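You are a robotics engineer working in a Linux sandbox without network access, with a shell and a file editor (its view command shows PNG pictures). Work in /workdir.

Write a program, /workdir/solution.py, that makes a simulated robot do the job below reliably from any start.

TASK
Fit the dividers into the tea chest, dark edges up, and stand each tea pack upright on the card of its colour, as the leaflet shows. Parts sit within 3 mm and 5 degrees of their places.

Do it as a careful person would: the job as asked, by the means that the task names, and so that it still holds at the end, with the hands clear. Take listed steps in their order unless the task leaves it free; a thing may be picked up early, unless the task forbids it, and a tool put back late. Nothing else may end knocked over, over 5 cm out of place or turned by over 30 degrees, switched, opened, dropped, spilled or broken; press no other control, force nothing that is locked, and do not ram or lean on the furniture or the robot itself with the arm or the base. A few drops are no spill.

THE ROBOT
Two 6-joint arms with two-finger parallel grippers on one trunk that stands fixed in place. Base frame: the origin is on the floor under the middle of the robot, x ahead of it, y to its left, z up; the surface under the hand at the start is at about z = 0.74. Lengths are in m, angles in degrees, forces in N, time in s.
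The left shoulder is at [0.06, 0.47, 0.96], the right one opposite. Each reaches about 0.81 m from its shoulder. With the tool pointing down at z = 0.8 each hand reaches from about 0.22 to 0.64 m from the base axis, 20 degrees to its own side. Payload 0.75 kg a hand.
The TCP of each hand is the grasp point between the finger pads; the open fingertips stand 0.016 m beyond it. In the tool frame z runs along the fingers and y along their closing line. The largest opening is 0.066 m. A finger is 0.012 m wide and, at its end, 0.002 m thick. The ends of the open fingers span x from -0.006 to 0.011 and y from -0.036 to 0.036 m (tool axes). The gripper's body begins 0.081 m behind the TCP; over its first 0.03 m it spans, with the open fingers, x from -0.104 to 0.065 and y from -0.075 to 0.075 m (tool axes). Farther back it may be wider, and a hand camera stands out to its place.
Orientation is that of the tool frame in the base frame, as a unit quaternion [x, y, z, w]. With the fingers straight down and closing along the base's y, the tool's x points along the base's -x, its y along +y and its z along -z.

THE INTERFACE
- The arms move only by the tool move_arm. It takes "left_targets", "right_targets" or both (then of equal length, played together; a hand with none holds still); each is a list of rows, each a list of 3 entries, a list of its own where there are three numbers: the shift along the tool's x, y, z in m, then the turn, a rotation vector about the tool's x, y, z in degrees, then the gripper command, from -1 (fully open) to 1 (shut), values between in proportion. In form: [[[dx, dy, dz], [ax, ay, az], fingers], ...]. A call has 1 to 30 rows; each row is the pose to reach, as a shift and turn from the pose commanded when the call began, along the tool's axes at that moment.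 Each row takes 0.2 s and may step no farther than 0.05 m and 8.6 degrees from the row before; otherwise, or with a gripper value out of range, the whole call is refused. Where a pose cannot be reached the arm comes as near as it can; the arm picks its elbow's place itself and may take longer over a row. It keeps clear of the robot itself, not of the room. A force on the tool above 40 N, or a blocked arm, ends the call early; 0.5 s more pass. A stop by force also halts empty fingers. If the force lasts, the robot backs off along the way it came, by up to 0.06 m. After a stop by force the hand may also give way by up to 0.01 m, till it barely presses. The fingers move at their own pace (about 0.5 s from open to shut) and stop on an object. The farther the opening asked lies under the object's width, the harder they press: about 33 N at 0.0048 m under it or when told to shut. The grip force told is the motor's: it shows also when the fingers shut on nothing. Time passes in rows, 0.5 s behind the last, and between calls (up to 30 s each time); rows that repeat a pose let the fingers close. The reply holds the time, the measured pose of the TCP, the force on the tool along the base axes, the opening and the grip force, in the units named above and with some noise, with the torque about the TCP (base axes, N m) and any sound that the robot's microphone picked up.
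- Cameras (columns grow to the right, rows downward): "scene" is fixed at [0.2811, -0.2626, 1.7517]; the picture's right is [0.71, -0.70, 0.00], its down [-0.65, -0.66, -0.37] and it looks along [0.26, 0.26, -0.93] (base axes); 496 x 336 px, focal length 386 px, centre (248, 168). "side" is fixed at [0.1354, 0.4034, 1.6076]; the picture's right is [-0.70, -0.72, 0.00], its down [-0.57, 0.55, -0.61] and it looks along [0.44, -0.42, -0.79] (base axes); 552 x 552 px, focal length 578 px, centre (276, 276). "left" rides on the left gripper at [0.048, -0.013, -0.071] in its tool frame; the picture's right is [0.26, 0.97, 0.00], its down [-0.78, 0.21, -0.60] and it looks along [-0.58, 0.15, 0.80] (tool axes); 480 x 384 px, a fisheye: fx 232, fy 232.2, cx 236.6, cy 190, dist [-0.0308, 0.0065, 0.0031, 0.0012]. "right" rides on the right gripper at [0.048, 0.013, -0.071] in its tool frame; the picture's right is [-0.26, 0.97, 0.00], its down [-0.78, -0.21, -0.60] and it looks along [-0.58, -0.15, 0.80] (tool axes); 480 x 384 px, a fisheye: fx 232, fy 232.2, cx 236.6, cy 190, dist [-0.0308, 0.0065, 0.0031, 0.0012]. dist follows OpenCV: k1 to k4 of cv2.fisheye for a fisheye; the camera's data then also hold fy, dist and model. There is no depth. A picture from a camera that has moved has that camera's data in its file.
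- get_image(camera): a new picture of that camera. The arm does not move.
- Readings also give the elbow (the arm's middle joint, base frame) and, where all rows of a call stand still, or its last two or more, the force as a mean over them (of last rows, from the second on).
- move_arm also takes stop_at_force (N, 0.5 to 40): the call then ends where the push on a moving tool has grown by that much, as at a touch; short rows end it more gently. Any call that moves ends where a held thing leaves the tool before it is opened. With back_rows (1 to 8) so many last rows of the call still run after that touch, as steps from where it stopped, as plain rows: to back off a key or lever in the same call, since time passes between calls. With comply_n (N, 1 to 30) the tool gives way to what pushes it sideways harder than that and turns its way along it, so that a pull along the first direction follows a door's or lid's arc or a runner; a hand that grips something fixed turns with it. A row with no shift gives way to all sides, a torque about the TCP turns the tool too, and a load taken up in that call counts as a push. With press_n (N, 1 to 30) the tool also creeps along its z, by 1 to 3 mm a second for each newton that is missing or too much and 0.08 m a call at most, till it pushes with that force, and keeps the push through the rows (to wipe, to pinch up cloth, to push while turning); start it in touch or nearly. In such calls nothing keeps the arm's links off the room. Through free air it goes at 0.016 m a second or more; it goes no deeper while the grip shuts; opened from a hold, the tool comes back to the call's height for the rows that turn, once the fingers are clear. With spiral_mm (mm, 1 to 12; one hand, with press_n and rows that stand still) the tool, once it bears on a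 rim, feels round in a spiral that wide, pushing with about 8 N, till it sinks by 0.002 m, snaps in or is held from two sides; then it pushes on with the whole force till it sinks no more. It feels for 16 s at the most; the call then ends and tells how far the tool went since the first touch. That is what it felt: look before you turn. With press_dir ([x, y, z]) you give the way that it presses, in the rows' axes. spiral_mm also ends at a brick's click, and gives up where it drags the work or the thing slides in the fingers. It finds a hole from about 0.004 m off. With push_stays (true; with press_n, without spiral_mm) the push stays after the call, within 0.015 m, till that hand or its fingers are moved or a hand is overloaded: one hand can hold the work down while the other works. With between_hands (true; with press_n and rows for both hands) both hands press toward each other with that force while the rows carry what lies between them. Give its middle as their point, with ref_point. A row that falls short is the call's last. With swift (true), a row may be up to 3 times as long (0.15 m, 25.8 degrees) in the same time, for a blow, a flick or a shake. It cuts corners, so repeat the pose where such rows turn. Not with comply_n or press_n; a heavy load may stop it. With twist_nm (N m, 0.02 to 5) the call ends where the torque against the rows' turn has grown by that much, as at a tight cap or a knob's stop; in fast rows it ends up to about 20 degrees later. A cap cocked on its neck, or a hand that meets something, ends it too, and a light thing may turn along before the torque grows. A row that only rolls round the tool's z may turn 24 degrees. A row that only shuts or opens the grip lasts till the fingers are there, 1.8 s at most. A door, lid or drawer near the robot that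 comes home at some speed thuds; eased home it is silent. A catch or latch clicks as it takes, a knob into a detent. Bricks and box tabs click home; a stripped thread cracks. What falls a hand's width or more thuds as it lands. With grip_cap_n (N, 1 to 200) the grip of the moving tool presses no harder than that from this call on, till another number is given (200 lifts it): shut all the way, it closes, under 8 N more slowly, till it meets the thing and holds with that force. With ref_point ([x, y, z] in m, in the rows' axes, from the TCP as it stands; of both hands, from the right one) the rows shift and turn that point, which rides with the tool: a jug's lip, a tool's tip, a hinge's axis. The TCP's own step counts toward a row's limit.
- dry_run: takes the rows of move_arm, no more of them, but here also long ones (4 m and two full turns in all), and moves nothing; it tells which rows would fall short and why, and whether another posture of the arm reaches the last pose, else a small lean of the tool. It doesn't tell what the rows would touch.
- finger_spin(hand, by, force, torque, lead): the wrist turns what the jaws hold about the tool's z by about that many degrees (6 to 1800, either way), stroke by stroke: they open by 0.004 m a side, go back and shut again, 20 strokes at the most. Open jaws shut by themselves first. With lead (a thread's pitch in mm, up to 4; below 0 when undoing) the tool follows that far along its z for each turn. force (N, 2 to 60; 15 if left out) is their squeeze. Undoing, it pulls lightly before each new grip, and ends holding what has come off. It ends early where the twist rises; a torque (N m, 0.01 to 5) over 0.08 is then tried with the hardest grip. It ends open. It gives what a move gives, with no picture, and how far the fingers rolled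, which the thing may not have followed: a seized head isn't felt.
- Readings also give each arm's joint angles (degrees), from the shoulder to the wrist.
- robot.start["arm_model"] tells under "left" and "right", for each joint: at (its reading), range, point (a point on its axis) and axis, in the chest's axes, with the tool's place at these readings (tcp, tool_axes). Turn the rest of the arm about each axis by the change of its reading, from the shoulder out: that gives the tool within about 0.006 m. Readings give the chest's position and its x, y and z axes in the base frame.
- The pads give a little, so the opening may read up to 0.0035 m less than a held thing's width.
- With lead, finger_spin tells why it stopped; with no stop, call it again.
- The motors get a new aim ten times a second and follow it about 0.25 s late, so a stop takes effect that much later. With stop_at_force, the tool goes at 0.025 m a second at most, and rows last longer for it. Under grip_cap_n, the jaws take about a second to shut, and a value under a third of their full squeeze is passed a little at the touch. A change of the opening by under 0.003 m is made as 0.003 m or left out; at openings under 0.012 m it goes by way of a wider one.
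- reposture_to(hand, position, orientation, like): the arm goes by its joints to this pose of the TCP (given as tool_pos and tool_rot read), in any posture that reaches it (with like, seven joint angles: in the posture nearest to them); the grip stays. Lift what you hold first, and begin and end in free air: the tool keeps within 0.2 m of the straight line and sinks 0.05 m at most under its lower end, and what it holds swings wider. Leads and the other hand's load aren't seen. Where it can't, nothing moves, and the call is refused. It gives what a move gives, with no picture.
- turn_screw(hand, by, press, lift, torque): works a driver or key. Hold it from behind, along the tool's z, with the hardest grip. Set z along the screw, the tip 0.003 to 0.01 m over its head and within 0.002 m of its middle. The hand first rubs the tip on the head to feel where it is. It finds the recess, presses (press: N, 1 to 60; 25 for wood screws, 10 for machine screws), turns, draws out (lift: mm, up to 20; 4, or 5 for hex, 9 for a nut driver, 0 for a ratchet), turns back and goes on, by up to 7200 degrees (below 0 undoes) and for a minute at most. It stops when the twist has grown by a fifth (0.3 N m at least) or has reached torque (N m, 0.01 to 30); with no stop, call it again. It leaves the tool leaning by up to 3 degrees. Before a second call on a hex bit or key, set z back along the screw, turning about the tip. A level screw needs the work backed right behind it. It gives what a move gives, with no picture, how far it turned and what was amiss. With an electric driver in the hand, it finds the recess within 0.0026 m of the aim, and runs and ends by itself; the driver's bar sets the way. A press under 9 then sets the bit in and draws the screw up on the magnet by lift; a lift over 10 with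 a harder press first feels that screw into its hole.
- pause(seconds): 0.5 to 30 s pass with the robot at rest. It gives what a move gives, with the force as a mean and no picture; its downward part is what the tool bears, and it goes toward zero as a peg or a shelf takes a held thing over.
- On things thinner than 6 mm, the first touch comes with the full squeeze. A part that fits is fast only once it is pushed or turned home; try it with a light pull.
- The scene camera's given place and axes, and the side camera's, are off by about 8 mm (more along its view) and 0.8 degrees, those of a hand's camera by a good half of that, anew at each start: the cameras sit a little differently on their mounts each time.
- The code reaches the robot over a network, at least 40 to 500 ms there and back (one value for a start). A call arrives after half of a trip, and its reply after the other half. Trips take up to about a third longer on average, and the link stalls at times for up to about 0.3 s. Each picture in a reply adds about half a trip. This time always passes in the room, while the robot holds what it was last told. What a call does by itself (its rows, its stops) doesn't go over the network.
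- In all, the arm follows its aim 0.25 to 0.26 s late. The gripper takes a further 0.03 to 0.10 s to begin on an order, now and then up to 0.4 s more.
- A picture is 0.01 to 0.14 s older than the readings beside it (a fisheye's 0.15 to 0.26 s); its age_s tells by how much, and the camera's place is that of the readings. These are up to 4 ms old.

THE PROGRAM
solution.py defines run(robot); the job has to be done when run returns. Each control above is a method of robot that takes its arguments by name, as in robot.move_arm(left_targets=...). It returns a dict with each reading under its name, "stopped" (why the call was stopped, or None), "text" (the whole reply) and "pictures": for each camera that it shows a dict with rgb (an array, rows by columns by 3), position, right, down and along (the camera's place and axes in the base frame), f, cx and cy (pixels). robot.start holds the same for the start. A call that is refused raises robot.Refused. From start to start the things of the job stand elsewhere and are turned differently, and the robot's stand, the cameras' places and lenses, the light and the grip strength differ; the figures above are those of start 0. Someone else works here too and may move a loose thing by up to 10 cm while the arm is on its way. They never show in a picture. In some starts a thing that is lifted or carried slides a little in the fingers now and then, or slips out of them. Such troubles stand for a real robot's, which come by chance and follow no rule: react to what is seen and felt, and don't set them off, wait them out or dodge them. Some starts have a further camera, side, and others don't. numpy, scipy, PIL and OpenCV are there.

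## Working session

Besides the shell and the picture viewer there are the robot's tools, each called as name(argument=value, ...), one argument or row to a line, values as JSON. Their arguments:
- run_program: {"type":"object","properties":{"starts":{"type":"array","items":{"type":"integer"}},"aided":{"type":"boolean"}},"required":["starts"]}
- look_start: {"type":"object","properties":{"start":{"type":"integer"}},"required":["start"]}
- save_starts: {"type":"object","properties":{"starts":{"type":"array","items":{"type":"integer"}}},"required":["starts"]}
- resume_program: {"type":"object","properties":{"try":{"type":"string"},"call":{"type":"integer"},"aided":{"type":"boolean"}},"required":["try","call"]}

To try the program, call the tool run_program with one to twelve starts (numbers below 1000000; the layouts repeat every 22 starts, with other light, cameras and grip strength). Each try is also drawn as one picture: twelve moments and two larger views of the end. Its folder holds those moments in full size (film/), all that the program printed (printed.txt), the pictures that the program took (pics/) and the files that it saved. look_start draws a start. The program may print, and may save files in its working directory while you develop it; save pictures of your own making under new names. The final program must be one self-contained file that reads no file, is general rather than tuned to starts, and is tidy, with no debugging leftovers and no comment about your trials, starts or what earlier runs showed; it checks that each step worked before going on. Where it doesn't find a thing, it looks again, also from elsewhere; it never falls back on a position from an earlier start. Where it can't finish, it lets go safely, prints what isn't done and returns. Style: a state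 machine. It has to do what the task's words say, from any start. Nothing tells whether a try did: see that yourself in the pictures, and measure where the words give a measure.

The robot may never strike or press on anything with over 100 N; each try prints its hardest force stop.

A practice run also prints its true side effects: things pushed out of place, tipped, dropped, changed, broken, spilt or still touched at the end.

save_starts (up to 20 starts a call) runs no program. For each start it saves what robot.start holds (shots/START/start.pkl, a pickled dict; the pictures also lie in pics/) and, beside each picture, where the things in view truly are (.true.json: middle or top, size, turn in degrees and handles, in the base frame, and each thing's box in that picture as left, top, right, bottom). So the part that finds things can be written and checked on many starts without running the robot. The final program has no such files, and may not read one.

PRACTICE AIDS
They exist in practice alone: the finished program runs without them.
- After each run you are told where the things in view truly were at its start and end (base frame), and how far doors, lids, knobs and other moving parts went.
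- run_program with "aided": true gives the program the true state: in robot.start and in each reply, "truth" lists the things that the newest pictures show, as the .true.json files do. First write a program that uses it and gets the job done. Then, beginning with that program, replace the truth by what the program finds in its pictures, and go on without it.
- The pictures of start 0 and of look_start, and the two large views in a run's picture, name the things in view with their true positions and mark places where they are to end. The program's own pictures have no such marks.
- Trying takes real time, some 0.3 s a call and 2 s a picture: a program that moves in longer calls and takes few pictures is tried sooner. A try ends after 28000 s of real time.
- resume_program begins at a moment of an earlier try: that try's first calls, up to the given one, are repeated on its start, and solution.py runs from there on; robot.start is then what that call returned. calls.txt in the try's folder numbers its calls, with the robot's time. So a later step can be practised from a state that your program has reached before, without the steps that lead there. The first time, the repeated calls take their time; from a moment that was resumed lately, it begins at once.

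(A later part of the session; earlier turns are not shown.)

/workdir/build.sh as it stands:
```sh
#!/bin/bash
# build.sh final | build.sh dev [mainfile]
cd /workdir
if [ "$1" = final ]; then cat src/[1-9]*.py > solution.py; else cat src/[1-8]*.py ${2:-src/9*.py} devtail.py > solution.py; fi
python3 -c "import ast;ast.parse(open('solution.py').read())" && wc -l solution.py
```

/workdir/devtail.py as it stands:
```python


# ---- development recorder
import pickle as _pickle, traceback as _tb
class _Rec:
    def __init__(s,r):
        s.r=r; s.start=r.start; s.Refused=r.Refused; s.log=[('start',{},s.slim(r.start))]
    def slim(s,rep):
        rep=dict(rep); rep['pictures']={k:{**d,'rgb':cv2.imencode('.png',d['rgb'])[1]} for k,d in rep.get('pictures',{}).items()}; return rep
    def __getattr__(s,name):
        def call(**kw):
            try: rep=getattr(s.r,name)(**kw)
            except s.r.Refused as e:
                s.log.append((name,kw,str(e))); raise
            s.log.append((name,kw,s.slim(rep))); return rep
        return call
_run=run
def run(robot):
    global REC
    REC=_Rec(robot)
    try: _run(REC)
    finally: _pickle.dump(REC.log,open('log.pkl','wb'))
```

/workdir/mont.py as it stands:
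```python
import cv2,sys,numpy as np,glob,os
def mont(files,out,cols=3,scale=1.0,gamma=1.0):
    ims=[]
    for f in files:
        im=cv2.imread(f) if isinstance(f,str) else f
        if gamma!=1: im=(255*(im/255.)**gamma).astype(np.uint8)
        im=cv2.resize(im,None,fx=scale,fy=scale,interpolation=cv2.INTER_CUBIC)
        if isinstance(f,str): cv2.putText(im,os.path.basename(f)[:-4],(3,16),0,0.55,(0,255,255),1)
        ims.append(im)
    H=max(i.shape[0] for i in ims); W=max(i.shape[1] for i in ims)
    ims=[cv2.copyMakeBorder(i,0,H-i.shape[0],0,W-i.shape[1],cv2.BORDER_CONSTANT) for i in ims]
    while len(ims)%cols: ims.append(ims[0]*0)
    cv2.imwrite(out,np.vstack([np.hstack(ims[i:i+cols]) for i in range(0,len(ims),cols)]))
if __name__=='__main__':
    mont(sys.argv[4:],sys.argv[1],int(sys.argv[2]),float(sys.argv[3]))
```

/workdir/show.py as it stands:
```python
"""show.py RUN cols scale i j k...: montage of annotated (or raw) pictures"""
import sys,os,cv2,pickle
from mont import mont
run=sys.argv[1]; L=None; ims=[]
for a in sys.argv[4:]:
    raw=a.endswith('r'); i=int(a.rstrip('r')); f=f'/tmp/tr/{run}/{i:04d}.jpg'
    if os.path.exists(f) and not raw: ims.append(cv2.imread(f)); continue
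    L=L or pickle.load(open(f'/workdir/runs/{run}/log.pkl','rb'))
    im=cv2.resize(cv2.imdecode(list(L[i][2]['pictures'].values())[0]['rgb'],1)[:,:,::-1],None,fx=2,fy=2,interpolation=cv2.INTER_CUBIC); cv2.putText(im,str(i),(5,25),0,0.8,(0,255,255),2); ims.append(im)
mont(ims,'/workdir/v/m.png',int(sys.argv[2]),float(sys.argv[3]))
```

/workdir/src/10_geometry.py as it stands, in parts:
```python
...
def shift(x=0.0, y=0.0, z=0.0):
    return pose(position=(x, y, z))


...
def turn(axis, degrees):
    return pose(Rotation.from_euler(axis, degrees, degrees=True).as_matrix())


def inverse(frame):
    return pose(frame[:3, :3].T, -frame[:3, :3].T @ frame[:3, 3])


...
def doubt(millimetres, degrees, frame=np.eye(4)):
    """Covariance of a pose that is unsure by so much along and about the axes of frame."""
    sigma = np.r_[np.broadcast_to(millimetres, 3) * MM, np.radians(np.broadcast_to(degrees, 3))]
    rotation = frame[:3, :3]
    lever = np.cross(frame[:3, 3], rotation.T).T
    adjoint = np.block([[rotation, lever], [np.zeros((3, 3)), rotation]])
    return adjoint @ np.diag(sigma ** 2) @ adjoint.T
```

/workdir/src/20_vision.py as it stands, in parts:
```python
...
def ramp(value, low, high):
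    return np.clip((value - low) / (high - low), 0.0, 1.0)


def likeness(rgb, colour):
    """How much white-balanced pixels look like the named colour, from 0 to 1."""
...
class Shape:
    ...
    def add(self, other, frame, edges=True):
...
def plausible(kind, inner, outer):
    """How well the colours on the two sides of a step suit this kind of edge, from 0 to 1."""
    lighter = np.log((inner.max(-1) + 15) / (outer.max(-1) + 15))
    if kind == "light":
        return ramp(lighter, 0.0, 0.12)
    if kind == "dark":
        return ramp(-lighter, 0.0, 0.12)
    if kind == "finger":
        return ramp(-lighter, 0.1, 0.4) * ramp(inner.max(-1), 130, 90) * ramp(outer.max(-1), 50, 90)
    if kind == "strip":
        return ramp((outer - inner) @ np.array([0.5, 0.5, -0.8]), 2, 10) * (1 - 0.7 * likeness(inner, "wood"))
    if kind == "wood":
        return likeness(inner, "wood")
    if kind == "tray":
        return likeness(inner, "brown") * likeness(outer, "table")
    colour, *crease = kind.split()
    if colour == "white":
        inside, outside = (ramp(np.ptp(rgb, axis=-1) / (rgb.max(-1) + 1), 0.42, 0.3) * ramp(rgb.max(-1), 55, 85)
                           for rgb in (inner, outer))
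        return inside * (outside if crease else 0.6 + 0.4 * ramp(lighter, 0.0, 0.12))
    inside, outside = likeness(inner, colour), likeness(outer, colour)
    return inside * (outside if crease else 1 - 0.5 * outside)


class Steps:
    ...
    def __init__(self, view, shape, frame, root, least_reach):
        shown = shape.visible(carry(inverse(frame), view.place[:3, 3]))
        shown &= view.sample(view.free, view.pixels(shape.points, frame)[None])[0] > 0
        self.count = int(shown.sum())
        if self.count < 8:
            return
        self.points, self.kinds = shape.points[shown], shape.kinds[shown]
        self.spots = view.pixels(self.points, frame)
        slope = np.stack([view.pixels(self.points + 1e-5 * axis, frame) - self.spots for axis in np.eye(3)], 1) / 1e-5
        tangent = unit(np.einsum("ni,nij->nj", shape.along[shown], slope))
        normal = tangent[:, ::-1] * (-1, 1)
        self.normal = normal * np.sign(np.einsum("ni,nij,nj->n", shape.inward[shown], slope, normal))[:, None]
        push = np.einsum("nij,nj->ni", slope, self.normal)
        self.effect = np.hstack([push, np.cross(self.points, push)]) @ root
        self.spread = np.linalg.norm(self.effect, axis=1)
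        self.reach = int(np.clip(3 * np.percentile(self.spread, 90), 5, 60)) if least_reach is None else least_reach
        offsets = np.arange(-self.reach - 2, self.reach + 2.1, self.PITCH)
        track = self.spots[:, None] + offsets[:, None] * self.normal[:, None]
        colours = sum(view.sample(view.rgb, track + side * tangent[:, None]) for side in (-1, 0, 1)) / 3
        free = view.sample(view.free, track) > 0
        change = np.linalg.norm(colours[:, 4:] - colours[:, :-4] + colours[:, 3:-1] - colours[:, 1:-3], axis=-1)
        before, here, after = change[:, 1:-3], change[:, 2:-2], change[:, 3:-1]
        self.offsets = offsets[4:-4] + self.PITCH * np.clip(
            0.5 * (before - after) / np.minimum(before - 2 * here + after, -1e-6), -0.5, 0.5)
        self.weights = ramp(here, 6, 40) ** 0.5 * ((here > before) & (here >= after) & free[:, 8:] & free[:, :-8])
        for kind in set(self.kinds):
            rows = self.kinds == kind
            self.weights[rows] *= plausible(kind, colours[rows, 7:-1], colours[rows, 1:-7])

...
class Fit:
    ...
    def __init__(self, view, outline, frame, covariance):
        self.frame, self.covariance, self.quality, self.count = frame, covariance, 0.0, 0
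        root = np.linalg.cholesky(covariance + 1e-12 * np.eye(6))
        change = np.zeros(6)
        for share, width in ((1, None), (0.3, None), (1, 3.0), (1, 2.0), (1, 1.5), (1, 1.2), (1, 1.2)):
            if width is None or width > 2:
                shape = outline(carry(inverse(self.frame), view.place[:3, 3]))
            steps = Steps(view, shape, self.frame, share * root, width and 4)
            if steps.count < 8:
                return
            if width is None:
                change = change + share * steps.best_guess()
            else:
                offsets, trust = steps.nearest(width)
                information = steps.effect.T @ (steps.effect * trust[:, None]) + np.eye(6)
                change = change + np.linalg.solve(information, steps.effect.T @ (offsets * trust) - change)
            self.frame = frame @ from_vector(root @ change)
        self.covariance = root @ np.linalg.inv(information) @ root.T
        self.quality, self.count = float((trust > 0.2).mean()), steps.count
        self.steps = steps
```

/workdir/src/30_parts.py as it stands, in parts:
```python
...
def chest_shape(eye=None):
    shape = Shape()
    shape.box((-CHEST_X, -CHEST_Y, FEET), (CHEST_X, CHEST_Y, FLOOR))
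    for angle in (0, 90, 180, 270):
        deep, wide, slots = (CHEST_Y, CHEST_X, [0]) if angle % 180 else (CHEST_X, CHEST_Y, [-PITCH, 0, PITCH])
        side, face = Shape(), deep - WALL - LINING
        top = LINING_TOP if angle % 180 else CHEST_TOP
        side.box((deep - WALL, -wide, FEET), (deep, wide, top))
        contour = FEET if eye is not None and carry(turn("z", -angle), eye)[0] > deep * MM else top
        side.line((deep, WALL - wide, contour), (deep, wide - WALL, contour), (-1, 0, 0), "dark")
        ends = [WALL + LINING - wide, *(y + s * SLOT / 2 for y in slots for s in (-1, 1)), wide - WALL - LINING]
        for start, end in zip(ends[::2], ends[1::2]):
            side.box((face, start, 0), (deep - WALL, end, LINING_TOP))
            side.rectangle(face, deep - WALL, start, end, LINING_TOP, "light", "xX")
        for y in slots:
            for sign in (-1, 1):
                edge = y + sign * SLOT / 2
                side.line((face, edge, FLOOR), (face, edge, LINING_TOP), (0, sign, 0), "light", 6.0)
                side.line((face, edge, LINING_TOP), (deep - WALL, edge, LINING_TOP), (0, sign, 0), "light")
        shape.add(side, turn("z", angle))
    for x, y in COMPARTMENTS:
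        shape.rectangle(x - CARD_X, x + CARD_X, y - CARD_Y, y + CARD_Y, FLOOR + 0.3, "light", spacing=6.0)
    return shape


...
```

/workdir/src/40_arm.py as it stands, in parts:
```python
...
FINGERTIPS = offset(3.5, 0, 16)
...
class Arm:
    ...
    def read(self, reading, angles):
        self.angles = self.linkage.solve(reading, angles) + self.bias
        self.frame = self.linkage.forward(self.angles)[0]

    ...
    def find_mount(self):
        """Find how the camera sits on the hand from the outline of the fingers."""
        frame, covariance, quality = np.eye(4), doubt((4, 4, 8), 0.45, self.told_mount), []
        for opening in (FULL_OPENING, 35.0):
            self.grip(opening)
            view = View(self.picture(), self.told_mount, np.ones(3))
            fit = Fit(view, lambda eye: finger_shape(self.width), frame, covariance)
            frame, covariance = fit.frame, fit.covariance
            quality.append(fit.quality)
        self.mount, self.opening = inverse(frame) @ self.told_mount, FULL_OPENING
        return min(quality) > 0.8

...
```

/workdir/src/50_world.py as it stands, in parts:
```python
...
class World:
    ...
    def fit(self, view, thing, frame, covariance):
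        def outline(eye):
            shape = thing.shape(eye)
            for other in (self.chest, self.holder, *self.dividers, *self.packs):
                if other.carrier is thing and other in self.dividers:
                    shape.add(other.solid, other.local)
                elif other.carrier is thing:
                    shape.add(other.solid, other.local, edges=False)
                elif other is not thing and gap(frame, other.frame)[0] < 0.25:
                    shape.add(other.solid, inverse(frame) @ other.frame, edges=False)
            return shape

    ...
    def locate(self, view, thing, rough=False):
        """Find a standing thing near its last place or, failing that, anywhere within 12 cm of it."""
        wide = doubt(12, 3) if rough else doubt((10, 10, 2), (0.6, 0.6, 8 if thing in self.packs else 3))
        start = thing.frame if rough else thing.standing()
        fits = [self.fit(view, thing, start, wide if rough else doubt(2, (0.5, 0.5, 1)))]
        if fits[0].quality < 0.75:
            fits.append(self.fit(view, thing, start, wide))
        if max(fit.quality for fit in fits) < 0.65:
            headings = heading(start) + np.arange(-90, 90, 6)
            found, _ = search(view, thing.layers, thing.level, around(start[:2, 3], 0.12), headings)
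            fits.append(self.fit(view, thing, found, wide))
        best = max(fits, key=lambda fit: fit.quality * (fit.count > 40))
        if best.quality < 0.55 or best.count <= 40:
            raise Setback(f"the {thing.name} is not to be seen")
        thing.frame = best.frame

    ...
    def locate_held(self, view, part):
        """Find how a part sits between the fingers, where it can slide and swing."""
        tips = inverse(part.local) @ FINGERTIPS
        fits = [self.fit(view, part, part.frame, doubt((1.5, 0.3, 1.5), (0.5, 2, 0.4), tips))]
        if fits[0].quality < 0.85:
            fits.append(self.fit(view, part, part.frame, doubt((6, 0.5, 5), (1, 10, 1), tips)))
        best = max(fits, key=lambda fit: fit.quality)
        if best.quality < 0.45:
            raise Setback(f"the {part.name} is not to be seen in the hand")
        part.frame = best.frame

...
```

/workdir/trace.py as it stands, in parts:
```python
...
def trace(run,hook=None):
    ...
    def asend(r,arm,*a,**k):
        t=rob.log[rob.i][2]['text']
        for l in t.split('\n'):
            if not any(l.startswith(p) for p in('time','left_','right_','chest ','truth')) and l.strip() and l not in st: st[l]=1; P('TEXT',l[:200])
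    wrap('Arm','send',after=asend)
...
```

```bash
cd /workdir && sed -i "s/'chest ','truth')/'chest ','truth','left joints','right joints')/" trace.py && cat $(python3 trace.py 014_start5) | awk '$1>=57 && $1<=104 || $1>=140' | cut -c1-150 | sed 's/  */ /g'
```

```text
 57 FEEL r [244. -35. 796.] err [ 7.3 -3.3 0.1] [ 0.1 -0.3 -1.2] w=12.6 F=[3.9, 2.8, -1.0]
 58 FEEL r [237. -32. 796.] err [11.1 -6. 0.2] [-0.1 0. -1.9] w=12.4 F=[2.8, -5.2, 3.1]
 59 FEEL r [248. -38. 796.] err [-0.5 0. -0. ] [-0.1 0.1 -0.2] w=12.4 F=[1.4, 1.2, -2.5]
 60 grip (30.0,) w=30.4
 61 move r [247. -38. 866.] err [-0.7 -1.9 -0.7] [-0.3 0.3 0.3] w=30.4 F=[0.0, -0.1, -1.3]
 62 fit chest q=0.91 n=542 d= [ 2.3 -2.4 -1. ] [ 0.36 0.08 -2.28]
 62 STATE choose_part None t=104
 62 STATE pick_part long divider t=104
 63 move r [246. -40. 930.] err [-0.9 -2. -0. ] [-0.1 0.1 0.2] w=30.4 F=[-0.4, 0.2, -1.4]
 65 move l [588. 278. 869.] err [-3.8 0.1 -7. ] [ 0.4 1.2 -0.2] w=29.9 F=[-4.2, 1.6, -0.3]
 66 fit divider holder q=0.83 n=540 d= [ 2.6 0.2 -1.8] [ 0.12 -0.47 0.26]
 66 fit long divider q=0.80 n=227 d= [ 0.8 0.1 -0.2] [ 0. -0.49 -0.01]
 67 move l [590. 277. 823.] err [ 1.3 -0.3 0.2] [ 0. -0. -0.] w=29.9 F=[0.8, 0.1, 0.4]
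 68 fit divider holder q=0.81 n=373 d= [-0.3 0.2 -1.8] [-0.04 -0.36 -0.03]
 68 fit long divider q=0.83 n=189 d= [-0.4 0.1 0.3] [0.2 0.19 0. ]
 69 move l [590. 278. 793.] err [ 0.7 -0.5 0. ] [-0. 0.1 0.1] w=29.9 F=[0.5, -1.0, 0.5]
 70 fit divider holder q=0.86 n=303 d= [-0.3 0. -1.9] [-0.07 -0.36 -0.03]
 70 fit long divider q=0.94 n=200 d= [-0.9 -0. 0.7] [0.14 0.51 0.07]
 71 grip (0.0, 200) w=6.9
 72 move l [590. 277. 864.] err [-2.1 -0.7 -6.9] [ 0. 0.6 -0.3] w=6.9 F=[1.7, -0.7, -1.3]
 72 STATE fit_part long divider t=121
 72 > run
 73 move l [332. -6. 871.] err [-3.6 0.9 2.6] [-0.1 -0.3 -0.4] w=6.9 F=[-2.1, 1.5, -1.5] at [ 9.1 -2.8 68.7 6.3 -4.3 101. ]
 74 fit long divider q=0.52 n=98 d= [-0.9 0.2 -0.1] [-0.23 0.4 0.03]
 74 fit long divider q=0.50 n=100 d= [-1. 0.3 -0.2] [-0.16 0.56 0.08]
 74 fit chest q=0.54 n=448 d= [ 7. -6.4 1.4] [ 1.16 -1.02 0.13]
 74 fit chest q=0.89 n=440 d= [ 8.7 -7.7 -0.8] [-0.14 -0.12 -0.83]
 74 SEEN [ 1.2 -12.5 69.6 -1. -11. 99. ] [ 0.1 -11.7 84.3] [-0.17 -8.84 0.43]
 75 move l [340. -14. 871.] err [-0.4 0.9 0.7] [0.3 0.2 0.2] w=6.9 F=[-2.0, 1.2, -0.6] at [ 8.9 -0.8 67.2 6.3 -0. 98.4]
 75 > enter_near_slot
 76 move l [340. -14. 841.] err [0.4 0.1 1.7] [ 0. -0.3 -0.1] w=6.9 F=[0.7, -1.2, 0.9] at [ 9.9 0.8 38. 7.2 0.4 69.9]
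 77 move l [340. -14. 841.] err [ 0.3 -1.2 1.2] [-0.4 -0.2 -0.2] w=6.9 F=[0.0, -1.2, 0.4] at [11.6 0.7 37. 8.7 0. 70.2]
 78 move l [340. -14. 841.] err [-0.5 -0. 0.6] [-0.1 -0. -0.3] w=6.9 F=[-0.5, 0.9, -0.8] at [10.1 -0.1 36.8 7.3 -1. 69. ]
 79 FEEL l [340. -3. 841.] err [-1.5 -1.5 -2.9] [ 0.1 -0.1 -0.5] w=6.9 F=[1.8, -5.1, -0.1] at [ 0.4 -0.9 33.4 -2.2 -2.5 65.1]
 80 fit long divider q=0.51 n=97 d= [0. 0. 0.1] [-0.01 -0.12 -0.01]
 80 fit long divider q=0.49 n=97 d= [ 0.1 -0. 0.2] [ 0.01 -0.24 -0.04]
 80 fit chest q=0.86 n=382 d= [-0.1 0. -0.5] [-0.14 -0.2 -0.01]
 80 SEEN [ 0.9 -1. 33.5 -1.8 -2.5 65.5] [-0.5 -1.7 49.5] [-0.15 -9.65 -0.47]
 80 > enter_far_slot
 81 FEEL l [340. -10. 830.] err [-0.9 -0.1 0.2] [ 0. 0.1 -0.4] w=6.9 F=[-1.7, 2.3, -0.6] at [-1.5 -0.5 36.5 -1.5 -1.7 38.4]
 82 fit long divider q=0.53 n=99 d= [-0.1 0. -0.1] [ 0.05 -0.09 0.08]
 82 fit long divider q=0.52 n=100 d= [-0.1 -0. -0. ] [ 0.05 -0.05 0.09]
 82 fit chest q=0.87 n=355 d= [-0.2 -0. -1. ] [-0.25 -0.23 -0.06]
 82 SEEN [-1.6 -0.5 36.9 -1.7 -1.4 38.8] [-1.6 -0.9 37.8] [-0.14 -0.57 -0.28]
 82 > push_home
 83 FEEL l [340. -12. 807.] err [-0. 0.8 -0.4] [-0.1 -0. -0. ] w=6.9 F=[-0.4, 1.0, 1.7] at [-0.7 0. 13.5 -0.7 -0.1 13.9]
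 84 FEEL l [340. -12. 789.] err [0.1 0.5 5.1] [-0.1 -0. -0.1] w=6.9 F=[-4.5, 10.7, 7.9] at [-0.3 0.2 0.9 -0.3 -0.2 1.4]
 85 fit long divider q=0.51 n=99 d= [-0.2 0. -0.3] [-0.01 0.47 -0.02]
 85 fit long divider q=0.51 n=99 d= [-0.2 0. -0.3] [-0.01 0.51 -0.01]
 85 fit chest q=0.79 n=244 d= [-0.2 -0.1 -0.4] [-0.27 -0.25 0.04]
 85 SEEN [-0.6 0.3 1.2 -0.6 -0.3 0.1] [-0.6 0. 0.7] [-0.09 0.34 -0.19]
 86 FEEL l [340. -12. 794.] err [ 0.1 0.1 -0.3] [ 0.2 -0.1 0. ] w=6.9 F=[-1.3, 1.6, 3.2]
 87 grip (18.0,) w=17.9
 88 move l [340. -11. 849.] err [-0.1 0.5 -3.8] [ 0.4 0.2 -0.2] w=17.9 F=[-0.1, 0.0, -0.9]
 88 STATE check_part long divider t=150
 89 grip (66.0,) w=66.0
 90 fit chest q=0.78 n=728 d= [ 0.3 -0.7 -0.7] [-0.35 0. -0.06]
 90 fit long divider q=0.74 n=152 d= [ 1.8 0.1 -0. ] [-0.49 -1.41 0.36]
 90 PRINT long divider [1.4 1.2]
 90 STATE choose_part long divider t=152
 90 STATE pick_part short divider t=152
 91 move l [530. 285. 866.] err [ 2.2 1.6 -0.8] [-0.1 -0.4 0.2] w=29.9 F=[-1.2, 0.5, 0.8]
 92 fit divider holder q=0.92 n=477 d= [-1.5 0.3 -1.9] [ 0.08 -0.51 0.1 ]
 92 fit short divider q=0.78 n=192 d= [ 0.2 -0.1 -0.1] [-0.31 0.04 -0.02]
 93 move l [529. 285. 823.] err [-0. 0.7 3.3] [-0.1 -0.4 -0.1] w=29.9 F=[0.7, 0.3, 1.1]
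 94 fit divider holder q=0.93 n=399 d= [-0.3 -0.1 -1.4] [-0.11 -0.45 -0. ]
 94 fit short divider q=0.93 n=173 d= [0.1 0.3 0.1] [ 0.35 -0.11 -0.03]
 95 move l [528. 285. 793.] err [-0.9 -0.6 -0.9] [-0.1 0.2 -0.2] w=29.9 F=[1.0, -0.3, -0.1]
 96 fit divider holder q=0.95 n=326 d= [-0.1 0.1 -2. ] [-0.2 -0.6 0.01]
 96 fit short divider q=0.92 n=192 d= [-0. 0. 0.2] [ 0.07 0.01 -0.02]
 97 grip (0.0, 200) w=6.9
 98 move l [527. 284. 863.] err [-0.3 1.1 -1. ] [ 0.1 -0.1 0.4] w=6.9 F=[-0.7, 0.2, -2.1]
 98 STATE fit_part short divider t=163
 98 > run
 99 move l [319. -33. 870.] err [-1.8 -0.4 2.4] [-0.1 0.3 -0.2] w=6.9 F=[-0.6, 3.6, 0.3] at [ 7.9 -0.3 68.8 4.7 -0.7 100.1]
 100 fit short divider q=0.52 n=114 d= [-0.5 -0.2 0.4] [0.25 0.67 0.22]
 100 fit short divider q=0.53 n=114 d= [-1.3 -0.2 0.5] [0.3 1.59 0.34]
 100 fit chest q=0.80 n=557 d= [-1.1 -0.3 -0.8] [ 0.12 -0.13 -0.37]
 100 SEEN [ 7.5 -0.7 71.4 5.2 1.1 98.2] [ 6.4 0.2 84.8] [-0.25 -9.97 0.65]
 101 move l [318. -34. 869.] err [-0.6 -2.9 3.4] [-0.4 -0. 0.1] w=6.9 F=[0.3, -0.2, 0.8] at [ 9.4 -3.4 69.6 6.1 -2.9 101.6]
 102 move l [318. -34. 869.] err [-1.3 -1.6 -0.4] [-0.3 0.1 -0.1] w=6.9 F=[1.3, -3.6, 0.5] at [ 8.6 -1.7 65.9 5.3 -1.9 97.6]
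 103 move l [318. -34. 869.] err [-0. 1.3 -0.7] [0.2 0.1 0.3] w=6.9 F=[-0.6, 1.7, 0.1] at [ 9.8 1.2 65.6 6.6 1.9 97.3]
 103 > enter_near_slot
 104 move l [318. -34. 839.] err [-1. 0.9 -2.1] [ 0.4 0.1 -0.2] w=6.9 F=[-0.2, -0.3, 1.6] at [ 8.8 1.4 34.2 5.6 0.7 65.8]
 140 move l [312. -83. 850.] err [-0.2 0.6 -3.4] [0.3 0.1 0. ] w=17.9 F=[-0.4, -0.8, -1.7]
 140 STATE check_part short divider t=237
 141 grip (66.0,) w=66.0
 142 fit chest q=0.71 n=839 d= [ 0.5 -0.3 -0.5] [-0.48 0.33 -0.01]
 142 fit chest q=0.71 n=839 d= [ 0.5 -0.4 -0.5] [-0.48 0.33 -0.01]
 142 fit short divider q=0.90 n=157 d= [ 3.1 0.4 -1.3] [-0.16 0.17 0.28]
 142 PRINT short divider [1.3 1.5]
 142 STATE choose_part short divider t=238
 142 STATE pick_part short divider t=238
 143 move l [408. 300. 865.] err [1.4 1.2 1.4] [ 0. -0.3 0.1] w=29.9 F=[0.6, 0.1, 0.7]
 144 fit divider holder q=0.90 n=376 d= [ 0.2 -1.2 -0.6] [ 0.09 -0.35 -0.23]
 144 fit short divider q=0.80 n=192 d= [-0.1 -0. -0.4] [-0.1 0.45 -0.05]
 145 move l [408. 299. 823.] err [1.4 0.3 0.3] [0. 0. 0.1] w=29.9 F=[-0.5, 0.6, 1.1]
 146 fit divider holder q=0.96 n=344 d= [-0.1 -0.2 -0.1] [ 0.01 -0.45 -0.04]
 146 fit short divider q=0.91 n=166 d= [0.5 0.1 0. ] [ 0.18 -0.56 -0.07]
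 147 move l [408. 299. 793.] err [1.8 1. 1.1] [-0.1 -0.1 0. ] w=29.9 F=[1.2, -0.5, 0.2]
 148 move l [408. 299. 793.] err [0.7 0.1 0.5] [-0.1 -0.1 -0.1] w=29.9 F=[1.2, -0.3, 1.3]
 149 fit divider holder q=0.86 n=329 d= [-0.5 0.2 0.2] [ 0.03 -0.45 -0.05]
 149 fit short divider q=0.82 n=162 d= [-0.3 -0.1 0.4] [-0.05 0.06 0.05]
 150 grip (0.0, 200) w=6.9
 151 move l [409. 299. 865.] err [-0.7 0. 3.3] [-0.2 -0.4 -0.3] w=6.9 F=[-0.2, 0.7, -0.8]
 151 STATE fit_part short divider t=252
 151 > run
 152 move l [318. 17. 872.] err [-1.1 -0.4 0.6] [ 0.3 0. -0.1] w=6.9 F=[-1.1, 2.5, -0.4] at [ 8.9 -0.1 66.8 5.6 -0.4 98.7]
 153 fit short divider q=0.67 n=110 d= [0.2 0.9 0.2] [-0.26 -0.36 -0.14]
 153 fit short divider q=0.68 n=111 d= [0.3 1.1 0.1] [-0.16 -0.51 -0.1 ]
 153 fit chest q=0.68 n=645 d= [ 0.1 0.2 -0.4] [ 0.09 -0.18 -0.19]
 153 fit chest q=0.68 n=645 d= [ 0.1 0.2 -0.4] [ 0.09 -0.19 -0.19]
 153 SEEN [10.2 1.5 66.6 6.9 1.5 98.4] [ 8.5 1.5 82.5] [ -0.51 -11.85 -0.03]
 153 > enter_near_slot
 154 move l [317. 14. 842.] err [-1.8 1.9 -5. ] [0.7 0.3 0.1] w=6.9 F=[-1.1, 0.4, 0.7] at [ 7.9 2.4 31.4 4.7 2.4 62.6]
 155 move l [317. 14. 842.] err [ 0.4 -1.5 -1.6] [-0. 0.1 -0.3] w=6.9 F=[-1.4, 0.3, -2.7] at [10.3 -1.2 34.7 7. -2.1 66.5]
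 156 move l [317. 14. 842.] err [-0.2 0.3 0.2] [0.3 0.2 0.1] w=6.9 F=[1.3, -3.4, -0.6] at [ 9.6 0.5 36.6 6.4 0.6 68.1]
 157 FEEL l [306. 15. 842.] err [ 3. 1. -0.6] [-0.1 -0.1 0.2] w=6.9 F=[1.5, 2.8, 0.4] at [ 2. 0.7 35.5 -1.3 1.5 67.7]
 158 fit short divider q=0.67 n=113 d= [ 0.3 0.2 -0.1] [ 0.11 -0.27 0.09]
 158 fit short divider q=0.67 n=113 d= [ 0.3 0.2 -0.1] [ 0.19 -0.27 0.1 ]
 158 fit chest q=0.60 n=482 d= [-0.4 0.4 -0.6] [0.02 0.18 0.28]
 158 fit chest q=0.61 n=482 d= [-0.4 0.4 -0.6] [-0.01 0.19 0.3 ]
 158 fit chest q=0.77 n=56 d= [ 9.6 -10.8 1.2] [ 0.14 0.14 -5.17]
 158 SEEN [-125.9 46.1 32.9 -129.6 44.7 66.6] [-127.8 45.4 49.8] [ -0.18 -12.53 -0.53]
 158 PRINT the left arm does not reach [ 0.45 -0.03 0.84]
```

```bash
cd /workdir && python3 show.py 014_start5 2 0.85 74 90 142 153
```

```text
(no output)
```

View /workdir/v/m.png

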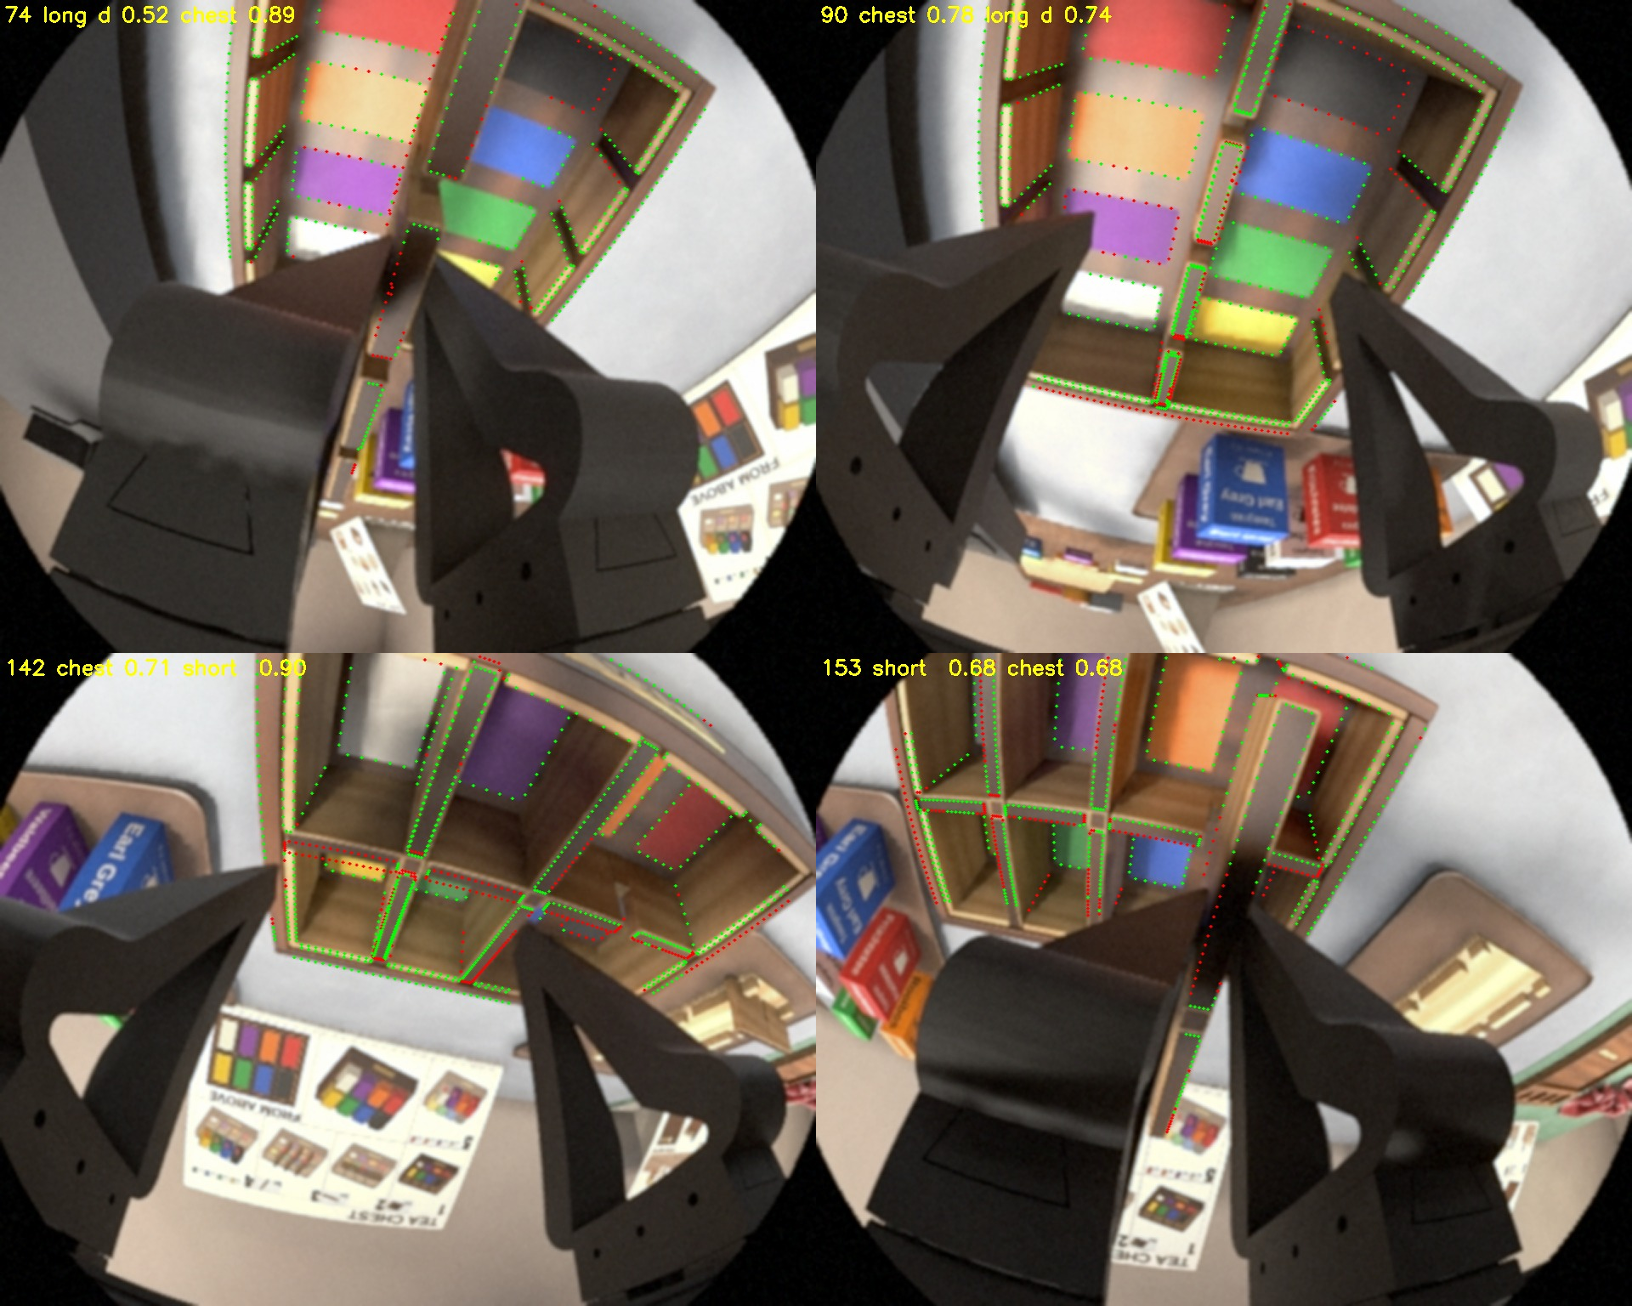

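```bash
cd /workdir && cat > ed.py <<'E'
import glob
def rep(a,b,n=1):
    hits=[f for f in sorted(glob.glob('/workdir/src/*.py')) if a in open(f).read()]
    c=sum(open(f).read().count(a) for f in hits)
    assert c>=1 and (n is None or c==n),(c,a)
    for f in hits:
        s=open(f).read(); open(f,'w').write(s.replace(a,b))
def between(a,b,new):
    """replace from the start of a up to (not including) b"""
    hits=[f for f in sorted(glob.glob('/workdir/src/*.py')) if a in open(f).read()]; assert len(hits)==1,(hits,a)
    s=open(hits[0]).read(); assert s.count(a)==1,a; i=s.index(a); j=len(s) if b is None else s.index(b,i+1); open(hits[0],'w').write(s[:i]+new+s[j:])
E
python3 - <<'E'
from ed import *
rep('''                if other.carrier is thing and other in self.dividers:
                    shape.add(other.solid, other.local)
                elif other.carrier is thing:
                    shape.add(other.solid, other.local, edges=False)
''','''                if other.carrier is thing:
                    shape.add(other.solid, other.local, edges=thing is self.holder)
''')
rep('''float((trust > 0.2).mean()), steps.count''','''(trust > 0.2).sum() / np.hypot(steps.count, 50), steps.count''')
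rep('''        if max(fit.quality for fit in fits) < 0.65:''','''        if max(fit.quality for fit in fits) < 0.6:''')
rep('''        best = max(fits, key=lambda fit: fit.quality * (fit.count > 40))
        if best.quality < 0.55 or best.count <= 40:''','''        best = max(fits, key=lambda fit: fit.quality)
        if best.quality < 0.5:''')
rep('''        return likeness(inner, "wood")
''','''        return 0.35 + 0.65 * likeness(inner, "wood")
    if kind == "card":
        return np.maximum(ramp(lighter, 0.0, 0.12), likeness(outer, "brown") - 0.7 * likeness(inner, "brown"))
''')
rep('FLOOR + 0.3, "light", spacing=6.0)','FLOOR + 0.3, "card", spacing=6.0)')
between('''        tips = inverse(part.local) @ FINGERTIPS''','''        if fits[0].quality < 0.85''','''        swing = np.degrees(np.arctan2(-part.local[2, 0], part.local[0, 0]))
        part.local = shift(part.local[0, 3], 0, part.local[2, 3]) @ turn("y", swing)
        tips = inverse(part.local) @ FINGERTIPS
        fits = [self.fit(view, part, part.frame, doubt((1.5, 0.3, 1.5), (0.4, 2, 0.4), tips))]
''')
rep('''        if fits[0].quality < 0.85''','''        if fits[0].quality < 0.8''')
rep('''        if best.quality < 0.45:''','''        if best.quality < 0.35:''')
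rep('''        self.weights = ramp(here, 6, 40) ** 0.5 * (''','''        contrast = here * np.clip(70 / (colours[:, 4:-4].max(-1) + 1), 1, 2)
        self.weights = ramp(contrast, 6, 40) ** 0.5 * (''')
E
./build.sh dev
```

```text
1234 solution.py
```

run_program(
  starts=[5],
  aided=true,
)

```text
start 5: the program ran to its end; ended at 17 s after 8 calls; force stops 0; side effects: none; picture: runs/015_start5/film.png
truly, at the start (base frame, m): long divider middle [0.648, 0.236, 0.773], turned -96.0 degrees; short divider middle [0.469, 0.255, 0.773], turned -96.0 degrees; short divider middle [0.529, 0.248, 0.773], turned -96.0 degrees; short divider middle [0.588, 0.242, 0.773], turned -96.0 degrees; black tea pack middle [0.507, -0.425, 0.785], turned -95.0 degrees; blue tea pack middle [0.423, -0.251, 0.785], turned -99.0 degrees; green tea pack middle [0.617, -0.354, 0.785], turned -99.0 degrees; yellow tea pack middle [0.406, -0.414, 0.785], turned -96.0 degrees; red tea pack middle [0.525, -0.262, 0.785], turned -98.0 degrees; orange tea pack middle [0.626, -0.273, 0.785], turned -97.0 degrees; purple tea pack middle [0.414, -0.333, 0.785], turned -94.0 degrees; white tea pack middle [0.516, -0.343, 0.785], turned -93.0 degrees; tea tray middle [0.516, -0.343, 0.746], turned -96.0 degrees; tea chest middle [0.502, -0.045, 0.77], turned -96.0 degrees; divider holder middle [0.559, 0.245, 0.753], turned -96.0 degrees; divider tray middle [0.578, 0.243, 0.746], turned -96.0 degrees
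truly, at the end (base frame, m): long divider middle [0.648, 0.236, 0.773], turned -96.0 degrees; short divider middle [0.469, 0.255, 0.773], turned -96.0 degrees; short divider middle [0.529, 0.248, 0.773], turned -96.0 degrees; short divider middle [0.588, 0.242, 0.773], turned -96.0 degrees; black tea pack middle [0.507, -0.425, 0.785], turned -95.0 degrees; blue tea pack middle [0.423, -0.251, 0.785], turned -99.0 degrees; green tea pack middle [0.617, -0.354, 0.785], turned -99.0 degrees; yellow tea pack middle [0.406, -0.414, 0.785], turned -96.0 degrees; red tea pack middle [0.525, -0.262, 0.785], turned -98.0 degrees; orange tea pack middle [0.626, -0.273, 0.785], turned -97.0 degrees; purple tea pack middle [0.414, -0.333, 0.785], turned -94.0 degrees; white tea pack middle [0.516, -0.343, 0.785], turned -93.0 degrees; tea tray middle [0.516, -0.343, 0.746], turned -96.0 degrees; tea chest middle [0.502, -0.045, 0.77], turned -96.0 degrees; breakfast tray middle [0.529, 0.726, 0.749], turned -96.0 degrees
the right fingers are not to be seen
```

```bash
cd /workdir && sed -i 's/return min(quality) > 0.8/return min(quality) > 0.66/' src/40_arm.py && ./build.sh dev
```

```text
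1234 solution.py
```

run_program(
  starts=[5],
  aided=true,
)

```text
start 5: the program ran to its end; ended at 459 s after 299 calls; force stops 0; side effects: tc yellow is still touched; picture: runs/016_start5/film.png
truly, at the start (base frame, m): long divider middle [0.648, 0.236, 0.773], turned -96.0 degrees; short divider middle [0.469, 0.255, 0.773], turned -96.0 degrees; short divider middle [0.529, 0.248, 0.773], turned -96.0 degrees; short divider middle [0.588, 0.242, 0.773], turned -96.0 degrees; black tea pack middle [0.507, -0.425, 0.785], turned -95.0 degrees; blue tea pack middle [0.423, -0.251, 0.785], turned -99.0 degrees; green tea pack middle [0.617, -0.354, 0.785], turned -99.0 degrees; yellow tea pack middle [0.406, -0.414, 0.785], turned -96.0 degrees; red tea pack middle [0.525, -0.262, 0.785], turned -98.0 degrees; orange tea pack middle [0.626, -0.273, 0.785], turned -97.0 degrees; purple tea pack middle [0.414, -0.333, 0.785], turned -94.0 degrees; white tea pack middle [0.516, -0.343, 0.785], turned -93.0 degrees; tea tray middle [0.516, -0.343, 0.746], turned -96.0 degrees; tea chest middle [0.502, -0.045, 0.77], turned -96.0 degrees; divider holder middle [0.559, 0.245, 0.753], turned -96.0 degrees; divider tray middle [0.578, 0.243, 0.746], turned -96.0 degrees
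truly, at the end (base frame, m): long divider middle [0.337, -0.031, 0.774], turned -90.0 degrees; short divider middle [0.338, 0.017, 0.774], turned 0.0 degrees; short divider middle [0.338, -0.079, 0.774], turned 0.0 degrees; short divider middle [0.338, -0.03, 0.774], turned 0.0 degrees; black tea pack middle [0.375, 0.044, 0.792], turned -90.0 degrees; blue tea pack middle [0.375, -0.004, 0.792], turned -90.0 degrees; green tea pack middle [0.375, -0.054, 0.792], turned -90.0 degrees; yellow tea pack middle [0.375, -0.102, 0.849], turned -90.0 degrees; red tea pack middle [0.525, -0.262, 0.785], turned -98.0 degrees; orange tea pack middle [0.626, -0.273, 0.785], turned -97.0 degrees; purple tea pack middle [0.414, -0.333, 0.785], turned -94.0 degrees; white tea pack middle [0.516, -0.343, 0.785], turned -93.0 degrees; tea chest middle [0.338, -0.031, 0.77], turned -90.0 degrees; tea tray middle [0.516, -0.343, 0.746], turned -96.0 degrees; divider holder middle [0.561, 0.246, 0.753], turned -96.0 degrees; breakfast tray middle [0.529, 0.726, 0.749], turned -96.0 degrees
long divider [1.5 1.4]
short divider [1.1 0.7]
short divider [2.4 2. ]
short divider [1.1 1.2]
black pack [3.5 0.8]
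blue pack [2.6 0.4]
green pack [2.1 0.6]
the chest is not to be seen
```

```bash
cd /workdir && cat > tr.sh <<'E'
#!/bin/bash
# tr.sh RUN from to [grep]
f=/workdir/runs/$1/trace.txt; [ -f $f ] || f=/tmp/$1.txt; [ -f $f ] || f=$(cd /workdir; python3 trace.py $1)
awk -v a=$2 -v b=$3 '$1>=a && $1<=b || $1!~/^[0-9]+$/' $f | sed 's/  */ /g; s/\[ /[/g; s/ \]/]/g' | grep -E "${4:-.}" | cut -c1-160
E
chmod +x tr.sh; time ./tr.sh 016_start5 196 232; ./tr.sh 016_start5 286 300 fit
```

```text
 196 fit black pack q=0.75 n=134 d= [0.3 -0.4 -0.2] [-0.14 -0.1 -0.08]
 196 fit black pack q=0.75 n=134 d= [0.3 -0.5 -0.2] [-0.17 -0.1 -0.14]
 196 fit chest q=0.74 n=211 d= [-0.3 -1.3 -1.3] [0.16 0.33 -0.13]
 196 fit chest q=0.74 n=211 d= [-0.3 -1.3 -1.3] [0.17 0.36 -0.13]
 196 SEEN [0. 2.6 54.9] [0.14 -0.22 0.34]
 197 move r [363. 51. 888.] err [-1.6 2.1 1.3] [0.3 0.2 0.2] w=33.8 F=[1.7, 4.6, -1.0] at [-1.8 2.6 54.5] [0.3 0.17 0.18]
 198 move r [363. 51. 888.] err [-1.5 1.8 -0.1] [0.3 0.2 0.2] w=33.8 F=[2.5, 6.1, 0.0] at [-1.7 2.3 53.1] [0.3 0.17 0.17]
 199 move r [363. 51. 888.] err [-1.2 -0. 0.5] [0.1 0.2 0.] w=33.8 F=[2.0, 5.9, -0.3] at [-1.4 0.1 53.6] [0.1 0.18 0.01]
 200 move r [363. 51. 888.] err [0.1 -0.3 0.5] [0.1 0.2 0.] w=33.8 F=[-2.3, -4.7, -0.1] at [-0.1 -0.1 53.7] [0.1 0.17 0.01]
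 201 FEEL r [363. 51. 869.] err [0.6 0.7 1.2] [0.1 0.1 -0.] w=33.8 F=[-0.3, 1.0, 0.4] at [0.5 0.8 35.4] [0.07 0.07 -0.03]
 202 fit black pack q=0.80 n=134 d= [-0. -0.2 0.2] [0. -0.08 0.01]
 202 fit chest q=0.72 n=209 d= [0.2 0.4 -1.1] [0.28 0.3 0.04]
 202 fit chest q=0.72 n=210 d= [0.2 0.4 -1.] [0.3 0.34 0.04]
 202 SEEN [0.5 0.9 35.3] [0.09 -0. 0.15]
 202 > centre
 203 FEEL r [363. 52. 841.] err [-0. 0.8 1.3] [0.2 0.2 0.3] w=33.8 F=[0.7, -0.4, 0.3] at [-0.3 1.1 7.3] [0.23 0.21 0.28]
 204 move r [363. 52. 839.] err [-0.1 1. 1.2] [0.2 0.2 0.2] w=33.8 F=[0.8, 1.2, 0.9] at [-0.4 1.4 5.2] [0.25 0.21 0.15]
 205 move r [363. 52. 839.] err [0.3 -0. 1.4] [0. -0.1 0.1] w=33.8 F=[0.5, 0.5, -0.4] at [0.5 -0. 5.4] [0. -0.13 0.11]
 206 FEEL r [363. 52. 833.] err [0.1 -0.1 0.7] [-0.1 -0. 0.2] w=33.8 F=[-0.8, -1.2, 0.9] at [0.1 -0.3 -1.3] [-0.13 -0.02 0.15]
 207 fit black pack q=0.74 n=90 d= [1.1 -0. -0.4] [0.15 -0.94 -0.01]
 207 fit black pack q=0.74 n=90 d= [1.1 0.1 -0.4] [0.29 -0.95 -0.02]
 207 fit chest q=0.78 n=142 d= [-0. -0.4 -0.9] [0.64 0.12 0.16]
 207 SEEN [1.5 0.1 -2.2] [-0.34 -0.71 0.03]
 208 move r [363. 51. 840.] err [-0.8 0.5 -0.2] [0.1 0.1 -0.] w=33.8 F=[1.9, 4.7, -0.9] at [-0.9 0.6 3.8] [0.1 0.07 -0.05]
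 209 move r [363. 51. 840.] err [-0.7 0.2 -0.3] [-0. 0.1 0.] w=33.8 F=[-0.8, -0.8, -0.8] at [-0.8 0.1 3.7] [-0.04 0.07 0.05]
 210 FEEL r [363. 51. 834.] err [1.2 0.7 1.8] [0.5 0.1 -0.1] w=33.8 F=[-0.1, 0.6, 0.1] at [1.2 1.4 -0.2] [0.46 0.04 -0.14]
 211 fit black pack q=0.68 n=93 d= [-0.1 -0.2 0.] [-0.02 0.05 -0.05]
 211 fit black pack q=0.71 n=93 d= [-0.1 -0.4 0.] [-0.1 0.05 -0.08]
 211 fit chest q=0.76 n=141 d= [-0.3 0.2 -0.9] [0.55 0.1 -0.01]
 211 SEEN [1.2 1.4 -0.1] [0.35 0.05 -0.05]
 212 move r [362. 51. 840.] err [-0.5 -1.1 -1.6] [-0.3 0. -0.2] w=33.8 F=[0.2, 1.3, -1.9] at [-0.5 -1.6 2.4] [-0.3 0.01 -0.17]
 213 move r [362. 51. 840.] err [-0.5 -1.1 -1.6] [-0.3 0. -0.1] w=33.8 F=[-0.2, -0.3, -2.8] at [-0.5 -1.6 2.4] [-0.32 0.01 -0.06]
 214 move r [362. 51. 840.] err [0.3 0.9 0.3] [0.4 0.2 0.1] w=33.8 F=[-1.7, -2.9, -1.5] at [0. 1.5 4.3] [0.38 0.21 0.07]
 215 move r [362. 51. 840.] err [0. -0.7 0.2] [-0.2 0. -0.2] w=33.8 F=[0.0, -1.7, -1.0] at [-0. -0.9 4.2] [-0.17 0.01 -0.25]
 216 FEEL r [362. 51. 834.] err [-0.1 0.6 0.3] [0.1 -0. 0.2] w=33.8 F=[0.6, 0.6, 0.4] at [-0. 0.7 -1.7] [0.1 -0.02 0.21]
 217 fit black pack q=0.77 n=89 d= [-0.1 -0.3 0.1] [-0.07 0.05 -0.1]
 217 fit black pack q=0.78 n=89 d= [-0.1 -0.4 0.1] [-0.17 0.05 -0.16]
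 217 fit chest q=0.77 n=144 d= [0.2 0.1 -0.7] [0.63 0.11 -0.01]
 217 SEEN [-0.6 0.9 -1.8] [-0.09 0.08 0.15]
 218 move r [363. 51. 840.] err [-0.9 -0.6 -2.] [-0.1 0. -0.1] w=33.8 F=[2.0, 4.7, -1.2] at [-1. -0.8 2.] [-0.14 0.03 -0.1]
 219 move r [363. 51. 840.] err [-0.1 0.8 -1.9] [0.3 -0.1 0.1] w=33.8 F=[0.3, 1.1, -0.7] at [0.1 1.3 2.1] [0.3 -0.1 0.09]
 220 move r [363. 51. 840.] err [-0.1 -0.4 -2.1] [-0. 0. -0.1] w=33.8 F=[-0.1, -0.8, -0.9] at [-0.1 -0.5 1.9] [-0.02 0.02 -0.08]
 221 move r [363. 51. 840.] err [-0.3 0.4 1.2] [0.1 0. -0.] w=33.8 F=[0.7, 0.1, -1.3] at [-0.3 0.6 5.2] [0.09 0.02 -0.03]
 222 FEEL r [363. 51. 834.] err [0. 1.3 2.] [0.3 0. 0.1] w=33.8 F=[-0.1, 0.3, 0.2] at [0. 1.8 0.] [0.3 0.01 0.08]
 223 fit black pack q=0.75 n=91 d= [0.2 -0.4 -0.1] [-0.11 -0.12 -0.07]
 223 fit black pack q=0.75 n=91 d= [0.3 -0.5 -0.1] [-0.23 -0.12 -0.12]
 223 fit chest q=0.77 n=143 d= [-0.3 -0.2 -0.8] [0.54 0.16 -0.04]
 223 SEEN [0.4 2.3 0.3] [0.44 -0.17 0.27]
 224 FEEL r [363. 53. 836.] err [0.1 -0.2 -0.] [0. 0. -0.1] w=33.8 F=[0.7, 1.2, -1.8]
 225 grip (42.0,) w=41.9
 226 move r [363. 52. 891.] err [0.6 0.5 2.6] [0.1 -0.2 0.2] w=41.9 F=[0.2, 0.1, -1.6]
 226 STATE check_part black pack t=357
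 227 grip (66.0,) w=65.8
 228 fit chest q=0.79 n=253 d= [0.6 0.1 -1.5] [0.15 0.25 -0.15]
 228 fit black pack q=0.82 n=120 d= [-1.6 0.7 -1.7] [0.3 0.06 0.09]
 228 PRINT black pack [3.5 0.8]
 228 STATE choose_part black pack t=359
 228 STATE pick_part blue pack t=359
 229 move r [422. -242. 898.] err [3.6 2.4 6.2] [0.4 -1. -0.1] w=54.1 F=[2.2, 1.7, -0.5]
 230 fit blue pack q=0.91 n=158 d= [-0.9 -0.2 -2.7] [0.22 -0.04 -1.33]
 231 move r [420. -242. 852.] err [3.7 1.3 5.3] [0.3 -0.8 0.5] w=54.1 F=[0.3, -0.2, 1.3]
 232 move r [420. -242. 852.] err [1.4 1. 1.4] [0. -0.3 -0.2] w=54.1 F=[0.1, -0.4, 0.1]
 286 fit yellow pack q=0.94 n=158 d= [-4.8 -1.6 -2.1] [-0.31 -0.58 0.03]
 289 fit yellow pack q=0.95 n=158 d= [-0.4 0. -1.4] [-0.2 -0.6 -0.23]
 291 fit yellow pack q=0.94 n=158 d= [-0.2 0.2 -1.] [-0.11 -0.56 0.08]
 293 STATE fit_part yellow pack t=450
 295 fit yellow pack q=0.88 n=137 d= [0.7 0.2 -0.4] [0.31 -0.35 -0.03]
 295 fit chest q=0.64 n=68 d= [-0.4 -0.5 -1.] [0.07 -0.14 -0.04]
 295 fit chest q=0.64 n=68 d= [-0.4 -0.5 -1.] [0.07 -0.18 -0.03]
 299 fit yellow pack q=0.86 n=137 d= [-0.1 0.3 -0.] [0.29 0.09 0.03]
 299 fit chest q=0.48 n=62 d= [0.2 -0.2 -1.1] [0.04 -0.12 -0.16]
 299 fit chest q=0.47 n=63 d= [0.3 -0.3 -1.2] [0.04 -0.14 -0.23]
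 299 fit chest q=0.19 n=196 d= [-0. -4.4 -2.] [0.45 0.35 0.31]
real	0m26.436s
user	0m43.364s
sys	0m0.409s
```

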